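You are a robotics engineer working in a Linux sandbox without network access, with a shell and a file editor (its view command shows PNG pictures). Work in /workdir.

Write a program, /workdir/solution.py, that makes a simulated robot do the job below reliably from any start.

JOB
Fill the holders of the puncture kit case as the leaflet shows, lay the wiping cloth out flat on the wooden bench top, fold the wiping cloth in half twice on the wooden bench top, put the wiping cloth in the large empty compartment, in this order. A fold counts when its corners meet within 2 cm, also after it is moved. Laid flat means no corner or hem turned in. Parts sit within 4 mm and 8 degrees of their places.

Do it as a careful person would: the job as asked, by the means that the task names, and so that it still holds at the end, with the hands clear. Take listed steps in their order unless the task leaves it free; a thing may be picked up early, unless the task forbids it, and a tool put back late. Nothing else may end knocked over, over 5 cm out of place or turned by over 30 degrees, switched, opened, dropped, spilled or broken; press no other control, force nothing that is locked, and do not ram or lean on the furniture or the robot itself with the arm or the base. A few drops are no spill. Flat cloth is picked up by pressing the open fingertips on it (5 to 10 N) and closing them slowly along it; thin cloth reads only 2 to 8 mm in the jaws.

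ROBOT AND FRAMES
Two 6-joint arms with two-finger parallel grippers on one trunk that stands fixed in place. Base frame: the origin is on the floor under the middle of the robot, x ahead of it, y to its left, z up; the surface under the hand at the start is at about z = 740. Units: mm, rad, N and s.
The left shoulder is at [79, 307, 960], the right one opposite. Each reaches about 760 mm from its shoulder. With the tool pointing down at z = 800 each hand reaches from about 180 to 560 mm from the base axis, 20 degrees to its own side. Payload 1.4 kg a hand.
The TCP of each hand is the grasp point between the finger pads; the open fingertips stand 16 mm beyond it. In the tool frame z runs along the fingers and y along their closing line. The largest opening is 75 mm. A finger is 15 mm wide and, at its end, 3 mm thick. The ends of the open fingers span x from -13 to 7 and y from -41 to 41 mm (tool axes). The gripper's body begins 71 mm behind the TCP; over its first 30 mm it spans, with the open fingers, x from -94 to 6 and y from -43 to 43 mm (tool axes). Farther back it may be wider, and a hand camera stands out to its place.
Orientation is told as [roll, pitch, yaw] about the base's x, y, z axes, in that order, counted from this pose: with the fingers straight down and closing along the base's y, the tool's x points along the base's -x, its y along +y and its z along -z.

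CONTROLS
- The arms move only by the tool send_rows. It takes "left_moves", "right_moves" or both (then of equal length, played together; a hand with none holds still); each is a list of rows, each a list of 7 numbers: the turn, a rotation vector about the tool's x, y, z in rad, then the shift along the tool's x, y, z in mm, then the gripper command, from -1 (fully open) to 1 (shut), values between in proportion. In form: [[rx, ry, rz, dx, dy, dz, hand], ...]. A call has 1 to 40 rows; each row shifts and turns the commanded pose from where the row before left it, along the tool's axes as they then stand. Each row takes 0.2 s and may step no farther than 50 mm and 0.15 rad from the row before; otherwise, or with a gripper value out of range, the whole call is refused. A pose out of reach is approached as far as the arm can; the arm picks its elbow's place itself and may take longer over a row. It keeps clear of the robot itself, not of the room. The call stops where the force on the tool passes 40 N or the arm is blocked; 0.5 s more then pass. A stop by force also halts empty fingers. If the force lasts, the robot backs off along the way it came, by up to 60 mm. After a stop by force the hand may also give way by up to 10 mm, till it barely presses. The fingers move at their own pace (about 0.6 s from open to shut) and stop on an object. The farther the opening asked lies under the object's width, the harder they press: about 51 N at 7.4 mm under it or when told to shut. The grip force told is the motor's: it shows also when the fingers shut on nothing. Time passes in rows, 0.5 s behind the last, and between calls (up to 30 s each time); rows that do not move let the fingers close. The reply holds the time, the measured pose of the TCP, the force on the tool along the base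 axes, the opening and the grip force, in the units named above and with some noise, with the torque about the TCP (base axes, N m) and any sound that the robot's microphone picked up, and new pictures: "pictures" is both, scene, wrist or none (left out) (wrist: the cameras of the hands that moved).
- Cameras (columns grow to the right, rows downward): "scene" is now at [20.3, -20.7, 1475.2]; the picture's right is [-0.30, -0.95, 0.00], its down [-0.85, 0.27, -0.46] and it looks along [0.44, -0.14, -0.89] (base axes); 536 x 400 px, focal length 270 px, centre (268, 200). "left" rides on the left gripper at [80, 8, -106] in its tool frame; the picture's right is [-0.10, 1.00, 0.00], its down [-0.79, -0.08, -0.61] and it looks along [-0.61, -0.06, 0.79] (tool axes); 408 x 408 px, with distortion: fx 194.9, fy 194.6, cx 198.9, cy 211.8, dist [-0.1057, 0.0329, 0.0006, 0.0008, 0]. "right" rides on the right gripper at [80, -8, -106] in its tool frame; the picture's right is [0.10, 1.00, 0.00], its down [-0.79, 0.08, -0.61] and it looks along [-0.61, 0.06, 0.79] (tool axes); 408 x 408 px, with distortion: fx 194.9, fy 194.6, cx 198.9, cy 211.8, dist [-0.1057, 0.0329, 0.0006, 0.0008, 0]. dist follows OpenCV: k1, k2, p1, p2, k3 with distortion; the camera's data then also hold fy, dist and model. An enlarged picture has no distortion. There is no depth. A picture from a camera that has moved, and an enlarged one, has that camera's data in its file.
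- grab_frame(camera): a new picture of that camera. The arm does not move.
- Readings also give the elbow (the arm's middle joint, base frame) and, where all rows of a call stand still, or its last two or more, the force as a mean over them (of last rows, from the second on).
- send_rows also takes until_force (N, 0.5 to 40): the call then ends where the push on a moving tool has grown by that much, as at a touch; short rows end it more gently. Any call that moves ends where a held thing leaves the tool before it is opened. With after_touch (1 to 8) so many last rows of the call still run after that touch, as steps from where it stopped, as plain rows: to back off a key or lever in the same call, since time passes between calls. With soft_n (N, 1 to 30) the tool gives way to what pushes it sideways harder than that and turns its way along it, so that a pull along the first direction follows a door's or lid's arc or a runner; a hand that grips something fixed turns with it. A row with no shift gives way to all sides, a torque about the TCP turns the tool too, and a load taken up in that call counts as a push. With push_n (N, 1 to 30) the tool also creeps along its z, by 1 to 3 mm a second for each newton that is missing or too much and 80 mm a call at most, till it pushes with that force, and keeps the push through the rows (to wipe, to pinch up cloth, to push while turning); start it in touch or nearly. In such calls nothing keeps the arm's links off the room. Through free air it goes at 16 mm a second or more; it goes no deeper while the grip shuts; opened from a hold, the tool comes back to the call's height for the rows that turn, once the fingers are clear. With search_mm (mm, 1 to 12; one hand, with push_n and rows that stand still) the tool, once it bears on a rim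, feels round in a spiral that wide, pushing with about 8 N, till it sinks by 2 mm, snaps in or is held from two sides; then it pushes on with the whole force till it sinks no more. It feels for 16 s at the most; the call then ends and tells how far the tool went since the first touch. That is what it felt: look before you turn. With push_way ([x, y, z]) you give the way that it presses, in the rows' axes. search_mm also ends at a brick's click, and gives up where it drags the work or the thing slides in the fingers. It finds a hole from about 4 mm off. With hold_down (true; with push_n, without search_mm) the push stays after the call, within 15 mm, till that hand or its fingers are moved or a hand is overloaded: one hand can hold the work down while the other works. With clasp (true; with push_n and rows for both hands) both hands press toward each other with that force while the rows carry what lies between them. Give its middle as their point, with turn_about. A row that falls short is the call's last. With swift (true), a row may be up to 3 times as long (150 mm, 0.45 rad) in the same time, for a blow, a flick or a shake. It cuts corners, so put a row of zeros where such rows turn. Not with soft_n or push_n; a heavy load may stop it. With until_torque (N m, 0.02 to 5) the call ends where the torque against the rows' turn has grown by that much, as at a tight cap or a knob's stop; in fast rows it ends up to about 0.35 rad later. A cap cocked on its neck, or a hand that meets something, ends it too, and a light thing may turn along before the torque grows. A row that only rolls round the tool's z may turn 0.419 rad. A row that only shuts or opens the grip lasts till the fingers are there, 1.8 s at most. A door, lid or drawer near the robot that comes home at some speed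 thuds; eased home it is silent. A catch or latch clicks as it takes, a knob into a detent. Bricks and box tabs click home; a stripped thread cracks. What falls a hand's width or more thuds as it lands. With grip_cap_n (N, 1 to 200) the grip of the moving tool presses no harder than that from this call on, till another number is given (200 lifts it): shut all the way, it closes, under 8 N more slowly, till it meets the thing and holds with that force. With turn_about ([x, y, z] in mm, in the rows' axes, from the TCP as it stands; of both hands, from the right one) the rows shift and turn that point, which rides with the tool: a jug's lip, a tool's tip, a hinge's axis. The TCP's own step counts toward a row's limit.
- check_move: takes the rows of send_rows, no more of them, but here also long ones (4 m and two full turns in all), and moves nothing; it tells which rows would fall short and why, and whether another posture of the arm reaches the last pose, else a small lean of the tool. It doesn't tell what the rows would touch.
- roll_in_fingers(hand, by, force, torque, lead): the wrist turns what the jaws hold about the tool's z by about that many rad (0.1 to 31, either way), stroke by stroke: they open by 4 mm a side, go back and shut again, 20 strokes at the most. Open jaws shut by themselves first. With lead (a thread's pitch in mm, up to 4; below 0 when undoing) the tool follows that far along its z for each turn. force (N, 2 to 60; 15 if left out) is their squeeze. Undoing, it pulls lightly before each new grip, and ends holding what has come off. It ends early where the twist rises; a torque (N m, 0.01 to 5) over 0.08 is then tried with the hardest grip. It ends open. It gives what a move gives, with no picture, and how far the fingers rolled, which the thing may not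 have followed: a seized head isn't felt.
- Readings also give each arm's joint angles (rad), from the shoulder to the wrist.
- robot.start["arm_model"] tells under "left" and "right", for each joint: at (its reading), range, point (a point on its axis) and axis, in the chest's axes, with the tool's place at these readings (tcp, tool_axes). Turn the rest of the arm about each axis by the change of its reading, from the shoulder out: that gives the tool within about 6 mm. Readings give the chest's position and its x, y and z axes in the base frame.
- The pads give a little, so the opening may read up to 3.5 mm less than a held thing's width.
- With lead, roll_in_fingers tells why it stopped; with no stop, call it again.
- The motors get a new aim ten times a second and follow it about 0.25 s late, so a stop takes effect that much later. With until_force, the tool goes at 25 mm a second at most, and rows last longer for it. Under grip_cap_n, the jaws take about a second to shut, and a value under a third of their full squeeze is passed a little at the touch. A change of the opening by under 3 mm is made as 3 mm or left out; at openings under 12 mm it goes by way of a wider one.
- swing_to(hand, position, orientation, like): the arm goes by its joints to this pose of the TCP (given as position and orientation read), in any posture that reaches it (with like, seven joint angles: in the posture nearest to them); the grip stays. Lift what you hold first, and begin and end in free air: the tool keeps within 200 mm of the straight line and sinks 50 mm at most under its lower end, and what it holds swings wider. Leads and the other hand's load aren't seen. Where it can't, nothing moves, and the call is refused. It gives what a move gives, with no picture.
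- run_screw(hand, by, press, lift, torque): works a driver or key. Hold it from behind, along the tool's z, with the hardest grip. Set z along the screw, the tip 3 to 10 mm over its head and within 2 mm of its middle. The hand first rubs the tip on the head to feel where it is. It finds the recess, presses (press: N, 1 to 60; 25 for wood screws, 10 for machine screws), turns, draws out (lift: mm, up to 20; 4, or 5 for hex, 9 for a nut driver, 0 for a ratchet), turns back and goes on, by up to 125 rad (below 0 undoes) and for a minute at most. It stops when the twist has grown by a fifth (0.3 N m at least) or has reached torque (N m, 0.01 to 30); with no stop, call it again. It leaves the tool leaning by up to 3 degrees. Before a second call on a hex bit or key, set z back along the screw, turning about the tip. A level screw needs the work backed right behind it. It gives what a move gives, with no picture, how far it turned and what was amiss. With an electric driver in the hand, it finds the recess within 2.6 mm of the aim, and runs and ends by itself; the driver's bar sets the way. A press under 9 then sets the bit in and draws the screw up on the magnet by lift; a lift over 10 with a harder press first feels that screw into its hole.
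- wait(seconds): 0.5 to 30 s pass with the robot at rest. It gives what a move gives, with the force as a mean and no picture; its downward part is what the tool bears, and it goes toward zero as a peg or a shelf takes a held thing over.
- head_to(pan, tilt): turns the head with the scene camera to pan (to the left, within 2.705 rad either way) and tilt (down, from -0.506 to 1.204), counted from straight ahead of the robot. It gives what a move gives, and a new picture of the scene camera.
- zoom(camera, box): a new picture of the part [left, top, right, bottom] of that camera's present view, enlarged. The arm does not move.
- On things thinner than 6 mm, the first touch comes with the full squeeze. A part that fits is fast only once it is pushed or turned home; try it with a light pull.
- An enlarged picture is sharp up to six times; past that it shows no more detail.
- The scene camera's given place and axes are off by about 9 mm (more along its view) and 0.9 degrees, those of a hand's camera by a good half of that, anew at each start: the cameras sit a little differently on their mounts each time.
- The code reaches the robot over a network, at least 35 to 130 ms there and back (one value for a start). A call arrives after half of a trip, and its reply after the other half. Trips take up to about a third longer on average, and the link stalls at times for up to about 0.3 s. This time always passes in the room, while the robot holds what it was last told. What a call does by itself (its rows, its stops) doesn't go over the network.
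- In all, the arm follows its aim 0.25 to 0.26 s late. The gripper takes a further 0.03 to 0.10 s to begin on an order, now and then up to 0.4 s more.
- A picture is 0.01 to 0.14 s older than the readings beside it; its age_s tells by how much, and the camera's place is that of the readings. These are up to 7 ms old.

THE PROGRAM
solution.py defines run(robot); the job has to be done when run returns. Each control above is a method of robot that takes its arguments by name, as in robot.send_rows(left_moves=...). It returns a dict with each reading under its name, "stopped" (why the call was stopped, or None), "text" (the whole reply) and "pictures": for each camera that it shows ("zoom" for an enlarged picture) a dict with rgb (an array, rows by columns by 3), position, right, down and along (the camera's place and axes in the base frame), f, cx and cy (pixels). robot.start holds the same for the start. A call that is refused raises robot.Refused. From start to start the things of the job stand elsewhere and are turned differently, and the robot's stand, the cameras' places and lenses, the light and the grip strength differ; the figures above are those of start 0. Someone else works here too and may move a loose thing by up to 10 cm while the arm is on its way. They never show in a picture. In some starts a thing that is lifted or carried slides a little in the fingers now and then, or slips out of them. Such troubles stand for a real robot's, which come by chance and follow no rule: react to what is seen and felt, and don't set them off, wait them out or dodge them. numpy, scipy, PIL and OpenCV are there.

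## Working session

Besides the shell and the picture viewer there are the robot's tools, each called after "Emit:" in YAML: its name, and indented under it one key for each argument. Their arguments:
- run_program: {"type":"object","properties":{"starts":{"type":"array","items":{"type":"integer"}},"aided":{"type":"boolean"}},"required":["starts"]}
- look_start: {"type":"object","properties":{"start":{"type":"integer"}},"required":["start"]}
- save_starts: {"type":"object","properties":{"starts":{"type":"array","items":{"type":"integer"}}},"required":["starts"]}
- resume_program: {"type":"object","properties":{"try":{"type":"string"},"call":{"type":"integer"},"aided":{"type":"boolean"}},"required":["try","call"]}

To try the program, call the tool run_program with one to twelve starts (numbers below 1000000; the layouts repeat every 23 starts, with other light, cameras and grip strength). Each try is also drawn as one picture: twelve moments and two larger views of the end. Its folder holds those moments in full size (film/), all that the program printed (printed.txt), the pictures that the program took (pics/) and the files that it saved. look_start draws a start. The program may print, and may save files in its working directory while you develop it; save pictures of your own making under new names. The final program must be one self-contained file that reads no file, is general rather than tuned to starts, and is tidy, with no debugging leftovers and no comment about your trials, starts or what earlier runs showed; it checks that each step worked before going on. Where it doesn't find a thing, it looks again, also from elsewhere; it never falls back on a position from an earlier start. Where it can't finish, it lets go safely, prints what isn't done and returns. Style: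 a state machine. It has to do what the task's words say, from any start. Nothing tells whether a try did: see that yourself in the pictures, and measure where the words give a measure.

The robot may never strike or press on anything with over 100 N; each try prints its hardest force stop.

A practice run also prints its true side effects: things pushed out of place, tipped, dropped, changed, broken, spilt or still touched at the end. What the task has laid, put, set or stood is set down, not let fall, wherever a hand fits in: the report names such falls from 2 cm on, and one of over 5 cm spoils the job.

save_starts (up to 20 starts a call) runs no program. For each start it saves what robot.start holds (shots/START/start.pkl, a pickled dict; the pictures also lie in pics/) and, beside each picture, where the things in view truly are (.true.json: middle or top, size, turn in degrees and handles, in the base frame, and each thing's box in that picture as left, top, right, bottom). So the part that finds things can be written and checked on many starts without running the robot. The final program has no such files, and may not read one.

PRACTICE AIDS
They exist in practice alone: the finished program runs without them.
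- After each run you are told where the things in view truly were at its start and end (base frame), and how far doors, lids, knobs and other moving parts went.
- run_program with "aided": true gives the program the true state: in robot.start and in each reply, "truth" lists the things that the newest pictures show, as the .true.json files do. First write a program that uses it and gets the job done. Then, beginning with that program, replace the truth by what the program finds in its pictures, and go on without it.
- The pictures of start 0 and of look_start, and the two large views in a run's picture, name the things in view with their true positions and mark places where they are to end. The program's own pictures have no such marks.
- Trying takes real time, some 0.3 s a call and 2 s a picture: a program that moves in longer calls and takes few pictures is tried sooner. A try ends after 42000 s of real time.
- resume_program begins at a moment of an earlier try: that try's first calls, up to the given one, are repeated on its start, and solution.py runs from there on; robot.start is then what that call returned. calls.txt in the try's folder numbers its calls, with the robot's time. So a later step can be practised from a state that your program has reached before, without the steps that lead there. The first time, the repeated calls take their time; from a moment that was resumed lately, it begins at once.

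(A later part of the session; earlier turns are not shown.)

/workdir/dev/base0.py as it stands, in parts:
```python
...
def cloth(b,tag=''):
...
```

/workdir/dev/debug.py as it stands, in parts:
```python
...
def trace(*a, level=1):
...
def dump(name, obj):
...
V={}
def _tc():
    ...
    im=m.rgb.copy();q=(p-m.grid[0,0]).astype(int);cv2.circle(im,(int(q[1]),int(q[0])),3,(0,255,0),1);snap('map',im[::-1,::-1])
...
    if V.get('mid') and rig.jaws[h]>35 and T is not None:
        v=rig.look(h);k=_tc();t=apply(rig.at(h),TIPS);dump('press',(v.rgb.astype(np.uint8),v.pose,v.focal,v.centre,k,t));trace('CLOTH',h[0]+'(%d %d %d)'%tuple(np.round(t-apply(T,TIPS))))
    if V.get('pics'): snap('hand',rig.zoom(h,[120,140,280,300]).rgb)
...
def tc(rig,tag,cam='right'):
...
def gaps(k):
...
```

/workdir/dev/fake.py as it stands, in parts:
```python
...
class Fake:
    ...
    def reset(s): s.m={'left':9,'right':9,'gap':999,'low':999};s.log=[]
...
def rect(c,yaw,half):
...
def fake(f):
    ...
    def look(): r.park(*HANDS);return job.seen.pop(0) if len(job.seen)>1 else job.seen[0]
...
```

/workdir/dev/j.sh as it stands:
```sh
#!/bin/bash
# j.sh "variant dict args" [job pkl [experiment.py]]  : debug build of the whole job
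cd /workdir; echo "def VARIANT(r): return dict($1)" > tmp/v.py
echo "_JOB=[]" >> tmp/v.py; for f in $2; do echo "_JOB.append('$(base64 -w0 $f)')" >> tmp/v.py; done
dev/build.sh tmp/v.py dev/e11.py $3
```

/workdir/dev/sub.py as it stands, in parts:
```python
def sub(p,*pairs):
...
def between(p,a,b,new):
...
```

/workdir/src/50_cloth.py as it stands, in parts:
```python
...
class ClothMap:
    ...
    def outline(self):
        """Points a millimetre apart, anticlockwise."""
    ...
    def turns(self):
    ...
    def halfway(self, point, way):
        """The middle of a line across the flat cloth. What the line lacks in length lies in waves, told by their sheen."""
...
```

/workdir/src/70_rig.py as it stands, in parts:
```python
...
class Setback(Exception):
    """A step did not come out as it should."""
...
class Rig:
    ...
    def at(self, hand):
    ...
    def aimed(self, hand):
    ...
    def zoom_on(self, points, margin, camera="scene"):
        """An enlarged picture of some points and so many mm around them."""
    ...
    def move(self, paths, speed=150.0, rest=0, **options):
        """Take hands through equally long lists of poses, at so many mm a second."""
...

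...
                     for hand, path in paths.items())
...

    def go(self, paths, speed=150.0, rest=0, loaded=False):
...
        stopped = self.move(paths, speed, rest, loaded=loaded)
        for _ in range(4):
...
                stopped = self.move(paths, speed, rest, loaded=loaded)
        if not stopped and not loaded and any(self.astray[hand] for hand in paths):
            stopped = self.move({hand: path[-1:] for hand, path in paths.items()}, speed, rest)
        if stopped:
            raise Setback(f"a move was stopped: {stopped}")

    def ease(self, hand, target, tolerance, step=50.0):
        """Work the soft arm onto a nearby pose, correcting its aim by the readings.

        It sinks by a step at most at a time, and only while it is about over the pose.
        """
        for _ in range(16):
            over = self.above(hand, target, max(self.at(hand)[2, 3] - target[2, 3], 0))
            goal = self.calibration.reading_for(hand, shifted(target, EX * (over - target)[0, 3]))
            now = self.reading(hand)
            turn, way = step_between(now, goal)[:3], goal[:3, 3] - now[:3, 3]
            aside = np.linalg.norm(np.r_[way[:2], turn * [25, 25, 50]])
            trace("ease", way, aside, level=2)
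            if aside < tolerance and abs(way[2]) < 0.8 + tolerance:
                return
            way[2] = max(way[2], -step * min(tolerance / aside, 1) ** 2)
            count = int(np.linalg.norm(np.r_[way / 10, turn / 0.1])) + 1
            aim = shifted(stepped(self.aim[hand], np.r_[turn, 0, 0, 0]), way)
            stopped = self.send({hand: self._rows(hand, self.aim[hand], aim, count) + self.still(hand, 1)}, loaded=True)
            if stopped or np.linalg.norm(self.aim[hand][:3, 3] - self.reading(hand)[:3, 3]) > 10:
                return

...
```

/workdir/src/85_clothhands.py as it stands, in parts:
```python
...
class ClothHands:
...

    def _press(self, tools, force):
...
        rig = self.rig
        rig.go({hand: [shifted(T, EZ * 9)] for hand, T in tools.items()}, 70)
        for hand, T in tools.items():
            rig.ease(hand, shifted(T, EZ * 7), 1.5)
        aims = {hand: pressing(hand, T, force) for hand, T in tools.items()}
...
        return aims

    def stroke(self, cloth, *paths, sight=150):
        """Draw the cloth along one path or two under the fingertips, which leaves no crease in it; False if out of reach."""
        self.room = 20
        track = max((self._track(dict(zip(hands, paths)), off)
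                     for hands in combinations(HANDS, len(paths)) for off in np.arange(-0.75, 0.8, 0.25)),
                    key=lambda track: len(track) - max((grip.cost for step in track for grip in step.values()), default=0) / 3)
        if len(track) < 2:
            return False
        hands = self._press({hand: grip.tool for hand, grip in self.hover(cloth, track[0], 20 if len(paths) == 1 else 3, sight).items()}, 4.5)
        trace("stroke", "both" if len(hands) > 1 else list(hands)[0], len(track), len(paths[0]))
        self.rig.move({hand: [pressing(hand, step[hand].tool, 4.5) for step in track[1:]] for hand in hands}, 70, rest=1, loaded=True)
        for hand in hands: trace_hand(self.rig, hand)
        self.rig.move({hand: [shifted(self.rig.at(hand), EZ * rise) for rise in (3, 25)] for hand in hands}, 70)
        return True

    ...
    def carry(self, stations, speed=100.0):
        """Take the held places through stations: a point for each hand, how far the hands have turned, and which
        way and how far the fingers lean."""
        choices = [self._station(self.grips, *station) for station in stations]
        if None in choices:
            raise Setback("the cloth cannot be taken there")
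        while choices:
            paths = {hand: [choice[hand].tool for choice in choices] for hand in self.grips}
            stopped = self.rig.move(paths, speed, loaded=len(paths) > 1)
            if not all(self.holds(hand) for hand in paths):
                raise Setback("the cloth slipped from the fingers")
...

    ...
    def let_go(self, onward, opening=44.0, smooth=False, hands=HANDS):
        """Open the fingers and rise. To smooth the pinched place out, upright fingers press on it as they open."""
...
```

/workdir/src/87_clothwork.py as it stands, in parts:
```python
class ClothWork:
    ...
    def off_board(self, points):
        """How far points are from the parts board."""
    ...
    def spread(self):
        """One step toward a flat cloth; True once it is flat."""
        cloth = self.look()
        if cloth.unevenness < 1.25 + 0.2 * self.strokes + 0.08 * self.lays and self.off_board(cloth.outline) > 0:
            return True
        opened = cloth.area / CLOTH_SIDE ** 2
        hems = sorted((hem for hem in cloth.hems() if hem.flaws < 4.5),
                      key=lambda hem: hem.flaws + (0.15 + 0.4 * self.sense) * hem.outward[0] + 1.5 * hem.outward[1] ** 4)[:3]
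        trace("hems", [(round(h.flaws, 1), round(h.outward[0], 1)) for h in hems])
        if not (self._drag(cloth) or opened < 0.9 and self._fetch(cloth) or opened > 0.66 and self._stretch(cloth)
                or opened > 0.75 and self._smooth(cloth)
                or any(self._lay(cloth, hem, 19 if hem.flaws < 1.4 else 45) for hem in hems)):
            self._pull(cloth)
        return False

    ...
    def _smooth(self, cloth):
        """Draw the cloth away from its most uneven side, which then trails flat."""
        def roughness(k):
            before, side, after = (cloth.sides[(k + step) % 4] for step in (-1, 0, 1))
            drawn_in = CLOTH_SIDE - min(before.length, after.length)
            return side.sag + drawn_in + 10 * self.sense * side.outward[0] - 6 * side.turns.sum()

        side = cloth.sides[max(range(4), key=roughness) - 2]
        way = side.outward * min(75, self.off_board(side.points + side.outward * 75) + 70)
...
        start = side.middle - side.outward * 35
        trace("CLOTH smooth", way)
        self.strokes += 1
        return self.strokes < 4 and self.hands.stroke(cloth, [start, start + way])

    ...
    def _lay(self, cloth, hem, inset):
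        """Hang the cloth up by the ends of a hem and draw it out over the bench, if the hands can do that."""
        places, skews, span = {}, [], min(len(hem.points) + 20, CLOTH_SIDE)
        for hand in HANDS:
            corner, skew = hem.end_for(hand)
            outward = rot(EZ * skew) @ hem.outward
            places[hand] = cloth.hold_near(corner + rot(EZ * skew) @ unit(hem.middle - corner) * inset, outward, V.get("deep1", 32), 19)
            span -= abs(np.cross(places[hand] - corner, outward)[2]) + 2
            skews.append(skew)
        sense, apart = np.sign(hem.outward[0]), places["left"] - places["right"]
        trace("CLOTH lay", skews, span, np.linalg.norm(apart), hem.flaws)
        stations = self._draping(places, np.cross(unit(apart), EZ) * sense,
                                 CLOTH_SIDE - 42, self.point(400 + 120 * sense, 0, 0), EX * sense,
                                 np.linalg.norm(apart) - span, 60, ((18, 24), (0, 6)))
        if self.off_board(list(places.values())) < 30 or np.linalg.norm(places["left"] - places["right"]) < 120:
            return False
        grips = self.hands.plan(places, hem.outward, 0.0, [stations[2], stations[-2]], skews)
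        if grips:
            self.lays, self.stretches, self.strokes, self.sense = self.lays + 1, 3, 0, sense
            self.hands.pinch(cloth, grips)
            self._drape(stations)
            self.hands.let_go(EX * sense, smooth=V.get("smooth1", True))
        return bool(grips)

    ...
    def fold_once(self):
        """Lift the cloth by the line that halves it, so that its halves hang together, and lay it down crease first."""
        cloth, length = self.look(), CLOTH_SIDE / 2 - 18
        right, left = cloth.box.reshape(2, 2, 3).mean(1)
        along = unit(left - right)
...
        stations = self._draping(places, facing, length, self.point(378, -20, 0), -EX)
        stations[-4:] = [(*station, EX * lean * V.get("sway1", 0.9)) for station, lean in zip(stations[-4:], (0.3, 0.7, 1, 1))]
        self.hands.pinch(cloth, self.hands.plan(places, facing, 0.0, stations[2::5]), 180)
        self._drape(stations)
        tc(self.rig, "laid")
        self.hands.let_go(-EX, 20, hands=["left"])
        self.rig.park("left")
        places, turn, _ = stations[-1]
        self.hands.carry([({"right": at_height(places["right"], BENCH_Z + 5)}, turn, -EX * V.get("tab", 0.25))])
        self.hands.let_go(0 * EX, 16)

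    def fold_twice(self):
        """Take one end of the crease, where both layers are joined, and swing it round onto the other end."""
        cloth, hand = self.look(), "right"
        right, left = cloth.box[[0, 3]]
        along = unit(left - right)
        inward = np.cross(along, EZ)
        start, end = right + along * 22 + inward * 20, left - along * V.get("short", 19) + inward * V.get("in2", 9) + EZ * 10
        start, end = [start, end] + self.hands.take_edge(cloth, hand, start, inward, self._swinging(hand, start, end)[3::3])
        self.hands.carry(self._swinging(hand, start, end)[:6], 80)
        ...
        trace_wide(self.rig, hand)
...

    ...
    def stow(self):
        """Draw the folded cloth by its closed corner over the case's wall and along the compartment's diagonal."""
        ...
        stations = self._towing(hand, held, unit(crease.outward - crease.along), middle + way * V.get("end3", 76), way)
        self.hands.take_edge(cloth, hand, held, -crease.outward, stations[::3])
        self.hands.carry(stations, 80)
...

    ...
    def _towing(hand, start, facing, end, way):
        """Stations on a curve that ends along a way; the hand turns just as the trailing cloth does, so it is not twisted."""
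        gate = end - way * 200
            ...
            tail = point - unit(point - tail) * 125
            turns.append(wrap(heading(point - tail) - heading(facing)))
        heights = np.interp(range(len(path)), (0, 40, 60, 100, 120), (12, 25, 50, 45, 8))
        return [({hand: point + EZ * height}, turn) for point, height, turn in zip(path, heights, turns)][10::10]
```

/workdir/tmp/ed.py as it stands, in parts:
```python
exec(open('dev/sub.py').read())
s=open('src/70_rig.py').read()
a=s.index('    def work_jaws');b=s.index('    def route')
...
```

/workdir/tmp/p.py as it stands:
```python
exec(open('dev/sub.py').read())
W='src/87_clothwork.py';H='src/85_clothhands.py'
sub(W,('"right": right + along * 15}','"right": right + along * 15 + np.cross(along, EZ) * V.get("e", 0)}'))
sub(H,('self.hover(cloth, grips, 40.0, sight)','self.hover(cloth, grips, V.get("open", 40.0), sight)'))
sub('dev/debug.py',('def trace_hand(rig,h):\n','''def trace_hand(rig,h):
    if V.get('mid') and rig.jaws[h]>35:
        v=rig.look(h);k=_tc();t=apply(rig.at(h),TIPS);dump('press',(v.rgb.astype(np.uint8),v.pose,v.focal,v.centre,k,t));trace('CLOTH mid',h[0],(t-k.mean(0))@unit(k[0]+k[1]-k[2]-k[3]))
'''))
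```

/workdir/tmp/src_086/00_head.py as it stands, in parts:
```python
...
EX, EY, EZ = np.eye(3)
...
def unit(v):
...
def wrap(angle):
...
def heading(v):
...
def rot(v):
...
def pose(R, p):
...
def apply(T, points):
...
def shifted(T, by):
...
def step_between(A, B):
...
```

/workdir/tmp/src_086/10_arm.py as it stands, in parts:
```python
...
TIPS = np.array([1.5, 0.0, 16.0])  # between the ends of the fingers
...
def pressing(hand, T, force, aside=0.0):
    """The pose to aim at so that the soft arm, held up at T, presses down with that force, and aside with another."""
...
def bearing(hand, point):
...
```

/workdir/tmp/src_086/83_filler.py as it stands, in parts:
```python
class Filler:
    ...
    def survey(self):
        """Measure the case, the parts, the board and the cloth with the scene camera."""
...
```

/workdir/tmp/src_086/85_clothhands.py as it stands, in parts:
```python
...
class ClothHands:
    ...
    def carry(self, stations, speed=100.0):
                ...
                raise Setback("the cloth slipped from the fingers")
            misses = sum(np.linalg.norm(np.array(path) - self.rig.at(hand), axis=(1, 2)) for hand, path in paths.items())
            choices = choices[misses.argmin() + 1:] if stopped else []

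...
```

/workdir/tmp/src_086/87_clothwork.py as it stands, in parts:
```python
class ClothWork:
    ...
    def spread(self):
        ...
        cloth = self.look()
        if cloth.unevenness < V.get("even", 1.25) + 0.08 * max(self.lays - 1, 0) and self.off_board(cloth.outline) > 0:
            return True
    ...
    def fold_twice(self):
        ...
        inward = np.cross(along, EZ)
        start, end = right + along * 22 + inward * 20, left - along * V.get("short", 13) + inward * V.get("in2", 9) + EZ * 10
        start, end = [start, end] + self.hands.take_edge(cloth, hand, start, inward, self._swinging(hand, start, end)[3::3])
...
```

View /workdir/tmp/m.png

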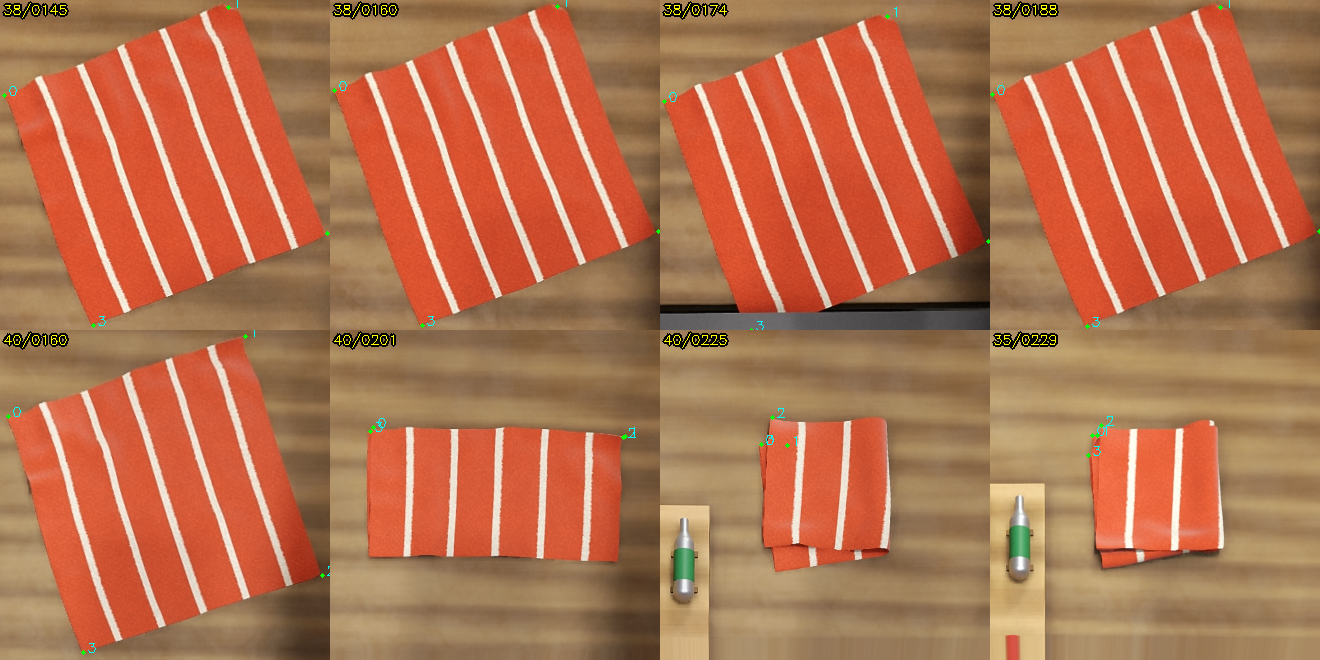

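```bash
cd /workdir && cat dev/jo.py && python3 - <<'E'
import sys;sys.path.insert(0,'dev')
from sub import *
between('src/70_rig.py','    def go(self','    def ease(','''    def passed(self, paths):
        """How many poses of their paths the hands have left behind."""
        misses = sum(np.linalg.norm([step_between(T, self.at(hand)) * [100, 100, 100, 1, 1, 1] for T in path], axis=1)
                     for hand, path in paths.items())
        return int(misses.argmin()) + 1

    def go(self, paths, speed=150.0, rest=0, loaded=False):
        """As move, for a way that has to be free. Where a joint comes to its end on the way, the hands go on from there."""
        stopped = self.move(paths, speed, rest, loaded=loaded)
        for _ in range(4):
            if stopped and "out of reach" in stopped:
                paths = {hand: path[min(self.passed(paths), len(path) - 1):] for hand, path in paths.items()}
                stopped = self.move(paths, speed, rest, loaded=loaded)
        if not stopped and not loaded and any(self.astray[hand] for hand in paths):
            stopped = self.move({hand: path[-1:] for hand, path in paths.items()}, speed, rest)
        if stopped:
            raise Setback(f"a move was stopped: {stopped}")

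''')
sub('src/85_clothhands.py',('''            misses = sum(np.linalg.norm(np.array(path) - self.rig.at(hand), axis=(1, 2)) for hand, path in paths.items())
            choices = choices[misses.argmin() + 1:] if stopped else []''','''            choices = choices[self.rig.passed(paths):] if stopped else []'''))
between('src/85_clothhands.py','    def _press(','    def stroke(','''    def _press(self, tools, force):
        """Set the fingertips straight down at poses and press; gives the poses that the hands then aim at."""
        rig = self.rig
        rig.go({hand: [shifted(T, EZ * 9)] for hand, T in tools.items()}, 70)
        for hand, T in tools.items():
            rig.ease(hand, shifted(T, EZ * 7), 1.5)
        aims = {hand: pressing(hand, T, force) for hand, T in tools.items()}
        rig.go({hand: [shifted(rig.aimed(hand), -EZ * 11)] * 2 + [T] for hand, T in aims.items()}, 50, rest=1, loaded=True)
        for hand in tools: trace_hand(rig, hand, tools[hand])
        return aims

''')
sub('src/87_clothwork.py',('''        along = unit(left - right)
        places, facing = {"left": left - along * 15, "right": right + along * 15 + np.cross(along, EZ) * V.get("e", 0)}, np.cross(EZ, along)
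''','''        along = unit(left - right)
        facing = np.cross(EZ, along)
        places = {"left": cloth.halfway(left - along * 15, facing) - facing * V.get("e", 1.5), "right": cloth.halfway(right + along * 15, facing)}
'''),
('V.get("even", 1.25) + 0.08 * max(self.lays - 1, 0)','1.25 + 0.2 * self.strokes + 0.08 * self.lays'),
('''        way = side.outward * min(75, self.off_board(side.points + side.outward * 75) + 70)
''','''        way = side.outward * min(75, self.off_board(side.points + side.outward * 75) + 70)
        way[0] = max(way[0], min(205 - cloth.outline[:, 0].min(), 0))
'''),
('V.get("short", 13)','V.get("short", 19)'))
sub('dev/debug.py',('def trace_hand(rig,h):\n    if V.get(\'mid\') and rig.jaws[h]>35:','def trace_hand(rig,h,T=None):\n    if V.get(\'mid\') and rig.jaws[h]>35 and T is not None:'),("trace('CLOTH mid',h[0],(t-k.mean(0))@unit(k[0]+k[1]-k[2]-k[3]))","trace('CLOTH',h[0]+'(%d %d %d)'%tuple(np.round(t-apply(T,TIPS))))"))
E
cat > tmp/t5.py <<'E'
exec(open('/workdir/dev/jo.py').read())
E
cat dev/fake.py tmp/t.py
```

```text
exec(open('dev/off.py').read())
def jload(f):
    u=_U(open(f,'rb'));u.robot=None;job,n,d=u.load();_DBG.update(d);return job
exec(open('dev/jo.py').read())
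class Fake:
    class Refused(Exception): pass
    def __init__(s,rig): s.rig=rig;s.T={h:rig.reading(h) for h in HANDS};s.w={h:rig.width(h) for h in HANDS};s.reset();rig.aim=dict(s.T)
    def reset(s): s.m={'left':9,'right':9,'gap':999,'low':999};s.log=[]
    def wait(s,**k): return s.rep()
    def rep(s):
        r=dict(stopped=None,clock=0)
        for h in HANDS:
            r.update({h+'_position':s.T[h][:3,3],h+'_orientation':Rotation.from_matrix(s.T[h][:3,:3]@DOWN).as_euler('xyz'),h+'_grip_width':max(s.w[h],3.8),h+'_wrist_force':[0,0,0]})
        return r
    def send_rows(s,**k):
        n=max(len(k.get(h+'_moves',[])) for h in HANDS);m=9
        for i in range(n):
            for h in HANDS:
                if h+'_moves' in k:
                    r=np.array(k[h+'_moves'][i]);assert np.linalg.norm(r[:3])<0.15 and np.linalg.norm(r[3:6])<50
                    s.T[h]=stepped(s.T[h],r[:6]);s.w[h]=(1-r[6])*37.5;m=min(m,reach_margin(h,s.T[h]));s.m[h]=min(s.m[h],round(reach_margin(h,s.T[h]),2))
                    s.m['low']=min(s.m['low'],int((hand_balls(s.rig.calibration.tool(h,s.T[h]),s.w[h])[...,2]-HAND_BALLS[:,3])[:,np.r_[0:21,28:35]].min()-740))
            if i%3==0: s.m['gap']=min(s.m['gap'],int(arms_gap(s.T['left'],s.T['right'])))
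        s.log.append(round(m,2))
        return s.rep()
def rect(c,yaw,half):
    m=ClothMap.__new__(ClothMap);m.grid=level_grid(np.round(c[:2]),300,1.0,742.);m.mask=m.red=outside(pose(rot(EZ*yaw),at_height(c,742)),half,m.grid)<0;m.points=m.grid[m.mask];m.area=len(m.points);return m
def fake(f):
    job=jload(glob.glob(f)[0]);r=job.rig;r.robot=Fake(r);r.look=lambda *a:None
    ClothMap.shift_in=lambda *a:np.zeros(3)
    for n in ('trace_hang','trace_hand','trace_state','sn','tc'): globals()[n]=lambda *a:None
    globals()['trace']=lambda *a,level=1:level==1 and V.get('loud') and print(*a)
    def look(): r.park(*HANDS);return job.seen.pop(0) if len(job.seen)>1 else job.seen[0]
    job.cloth.look=look
    return job
exec(open('dev/fake.py').read())
for y in (0,-100,-200,-275):
  for rev in (0,np.pi):
    job=fake('runs/067_start5/0463_jfold_once.pkl');w=job.cloth;w.y=y;f=job.rig.robot
    job.rig.calibration.case=lambda:pose(rot(EZ*rev),[400,y-380,740])
    for n,c in (('fold_once',rect(np.array([420,y]),0.05,(137,137))),('fold_twice',rect(np.array([440,y-20]),0.02,(68,138))),('stow',rect(np.array([440,y+49]),0.02,(68,68))))[2*(rev>0):]:
        job.seen=[c];w.look();f.reset()
        try: getattr(w,n)()
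        except Setback as e: print(e)
        print(y,n,f.m,np.round([f.T[h][:3,2] for h in HANDS],1).tolist())
```

```bash
cd /workdir && cat > tmp/t6.py <<'E'
exec(open('dev/fake.py').read())
for s in range(23):
    sv=survey(s+23);C=sv['case'];t=[t for t in sv['truth'] if t['name']=='puncture parts board'][0]
    B=pose(rot(EZ*np.radians(t['yaw']+90)),[*t['centre'][:2],740])
    y=min(0.0, t['centre'][1]-112-90*abs(B[1,0]) - 173)
    out=[]
    job=fake('runs/090_start32/0177_jstow.pkl');w=job.cloth;w.y=y;f=job.rig.robot
    gy=y-380-150*abs(C[1,0])
    for gx in (415,365):
        job.rig.calibration.case=lambda:pose(C[:3,:3],[gx,gy,740])
        job.seen=[rect(np.array([440,y+49]),0.02,(68,68))];w.hands.grips={};w.look();f.reset()
        try: w.stow();out.append('%.2f lean %.1f'%(f.m['right'],np.arccos(-f.T['right'][2,2])))
        except Setback as e: out.append(str(e))
    print(s,int(y),int(gy),int(np.degrees(heading(C[:3,0]))),out)
E
python3 tmp/t6.py; grep -n BOARD_HALF src/35_board.py | head -1
```

```text
0 -268 -674 10 ['0.08 lean 1.1', '0.07 lean 1.1']
1 -110 -559 -152 ['0.20 lean 0.0', '0.20 lean 0.0']
2 -110 -492 0 ['0.20 lean 0.2', '0.20 lean 0.0']
3 0 -404 -9 ['0.19 lean 0.1', '0.19 lean 0.0']
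4 0 -383 1 ['0.19 lean 0.1', '0.19 lean 0.0']
5 -162 -547 2 ['0.10 lean 0.3', '0.09 lean 0.2']
6 -217 -636 -15 ['0.18 lean 0.5', '0.11 lean 0.4']
7 -114 -503 -3 ['0.20 lean 0.2', '0.20 lean 0.0']
8 -64 -474 11 ['0.15 lean 0.1', '0.15 lean 0.0']
9 -260 -680 15 ['the cloth cannot be taken there', 'the cloth cannot be taken there']
10 -214 -624 168 ['0.22 lean 0.0', '0.14 lean 0.1']
11 -63 -468 -9 ['0.20 lean 0.2', '0.20 lean 0.0']
12 -160 -585 17 ['0.07 lean 1.0', '0.07 lean 1.0']
13 -138 -547 11 ['0.08 lean 0.4', '0.09 lean 0.3']
14 -112 -518 10 ['0.11 lean 0.3', '0.08 lean 0.1']
15 -122 -537 -13 ['0.20 lean 0.3', '0.20 lean 0.1']
16 -67 -463 6 ['0.20 lean 0.1', '0.20 lean 0.0']
17 -169 -554 -1 ['0.13 lean 0.3', '0.12 lean 0.2']
18 -267 -663 -173 ['0.22 lean 0.0', '0.11 lean 0.0']
19 -169 -583 -12 ['0.19 lean 0.4', '0.16 lean 0.2']
20 -214 -630 13 ['0.08 lean 1.1', '0.04 lean 1.1']
21 -212 -597 1 ['0.09 lean 0.5', '0.09 lean 0.4']
22 0 -393 -5 ['0.19 lean 0.1', '0.19 lean 0.0']
5:BOARD_HALF, BOARD_TOP = np.array([125.0, 95.0]), BENCH_Z + 9
```

```bash
cd /workdir && python3 - <<'E'
import sys;sys.path.insert(0,'dev')
from sub import *
sub('src/87_clothwork.py',('''            turns.append(wrap(heading(point - tail) - heading(facing)))
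''','''            turns.append(wrap(np.array([heading(point - tail), bearing(hand, point) - 0.55]) - heading(facing)).min())
'''),('stations[::3])','stations)'),
('''the hand turns just as the trailing cloth does, so it is not twisted."""''','''as far as the wrist can, the hand turns just as the trailing cloth does."""'''),
('inward * 20, left','inward * 18, left'),('V.get("in2", 9)','V.get("in2", 11)'))
E
python3 tmp/t6.py | awk '{printf "%s; ",$0}'; dev/j.sh "tries=10,pics=1,nofill=1,mid=1,stop='restore'" "$(for s in 23 26 27 30 31 32 33 35 39 40; do ls runs/090_start$s/*jfold_once.pkl; done; ls runs/086_start{13,20}/*jfold_once.pkl)" && ls runs/090*/*jfold_once.pkl runs/086_start{13,20}/*jfold_once.pkl
```

```text
0 -268 -674 10 ['0.22 lean 0.6', '0.22 lean 0.4']; 1 -110 -559 -152 ['0.20 lean 0.0', '0.20 lean 0.0']; 2 -110 -492 0 ['0.20 lean 0.2', '0.20 lean 0.0']; 3 0 -404 -9 ['0.19 lean 0.1', '0.19 lean 0.0']; 4 0 -383 1 ['0.19 lean 0.1', '0.19 lean 0.0']; 5 -162 -547 2 ['0.22 lean 0.3', '0.22 lean 0.1']; 6 -217 -636 -15 ['0.22 lean 0.6', '0.22 lean 0.4']; 7 -114 -503 -3 ['0.20 lean 0.2', '0.20 lean 0.1']; 8 -64 -474 11 ['0.20 lean 0.2', '0.20 lean 0.0']; 9 -260 -680 15 ['0.22 lean 0.6', '0.22 lean 0.4']; 10 -214 -624 168 ['0.22 lean 0.0', '0.14 lean 0.1']; 11 -63 -468 -9 ['0.20 lean 0.2', '0.20 lean 0.0']; 12 -160 -585 17 ['0.22 lean 0.3', '0.22 lean 0.1']; 13 -138 -547 11 ['0.22 lean 0.3', '0.22 lean 0.1']; 14 -112 -518 10 ['0.20 lean 0.2', '0.20 lean 0.1']; 15 -122 -537 -13 ['0.20 lean 0.3', '0.20 lean 0.1']; 16 -67 -463 6 ['0.20 lean 0.1', '0.20 lean 0.0']; 17 -169 -554 -1 ['0.22 lean 0.3', '0.22 lean 0.2']; 18 -267 -663 -173 ['0.22 lean 0.0', '0.11 lean 0.0']; 19 -169 -583 -12 ['0.22 lean 0.4', '0.22 lean 0.2']; 20 -214 -630 13 ['0.22 lean 0.4', '0.22 lean 0.3'];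 21 -212 -597 1 ['0.22 lean 0.4', '0.22 lean 0.2']; 22 0 -393 -5 ['0.19 lean 0.1', '0.19 lean 0.0']; runs/086_start13/0131_jfold_once.pkl
runs/086_start20/0129_jfold_once.pkl
runs/090_start23/0127_jfold_once.pkl
runs/090_start26/0127_jfold_once.pkl
runs/090_start27/0107_jfold_once.pkl
runs/090_start30/0122_jfold_once.pkl
runs/090_start31/0140_jfold_once.pkl
runs/090_start32/0117_jfold_once.pkl
runs/090_start33/0109_jfold_once.pkl
runs/090_start35/0163_jfold_once.pkl
runs/090_start39/0143_jfold_once.pkl
runs/090_start40/0160_jfold_once.pkl
```

```bash
cd /workdir && cat >> dev/debug.py <<'E'
def trace_views(rig,tag,h='right'):
    if _tc() is None: return
    v=rig.look(h);t=apply(rig.at(h),TIPS);s=rig.zoom_on(t+[50,-60,0],130)
    dump(tag,([(w.rgb.astype(np.uint8),w.pose,w.focal,w.centre,w.dist,w.clear>0) for w in (v,s)],_tc(),rig.at(h)))
    trace('CLOTH',tag,gaps(_tc()))
E
python3 - <<'E'
import sys;sys.path.insert(0,'dev')
from sub import *
sub('src/87_clothwork.py',('''        tc(self.rig, "laid")
        self.hands.let_go(-inward, 20)''','''        trace_views(self.rig, "down")
        self.hands.let_go(-inward, 20)'''))
E
dev/j.sh "tries=10,pics=1,nofill=1,mid=1,stop='restore'" && echo ok
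```

```text
ok
```

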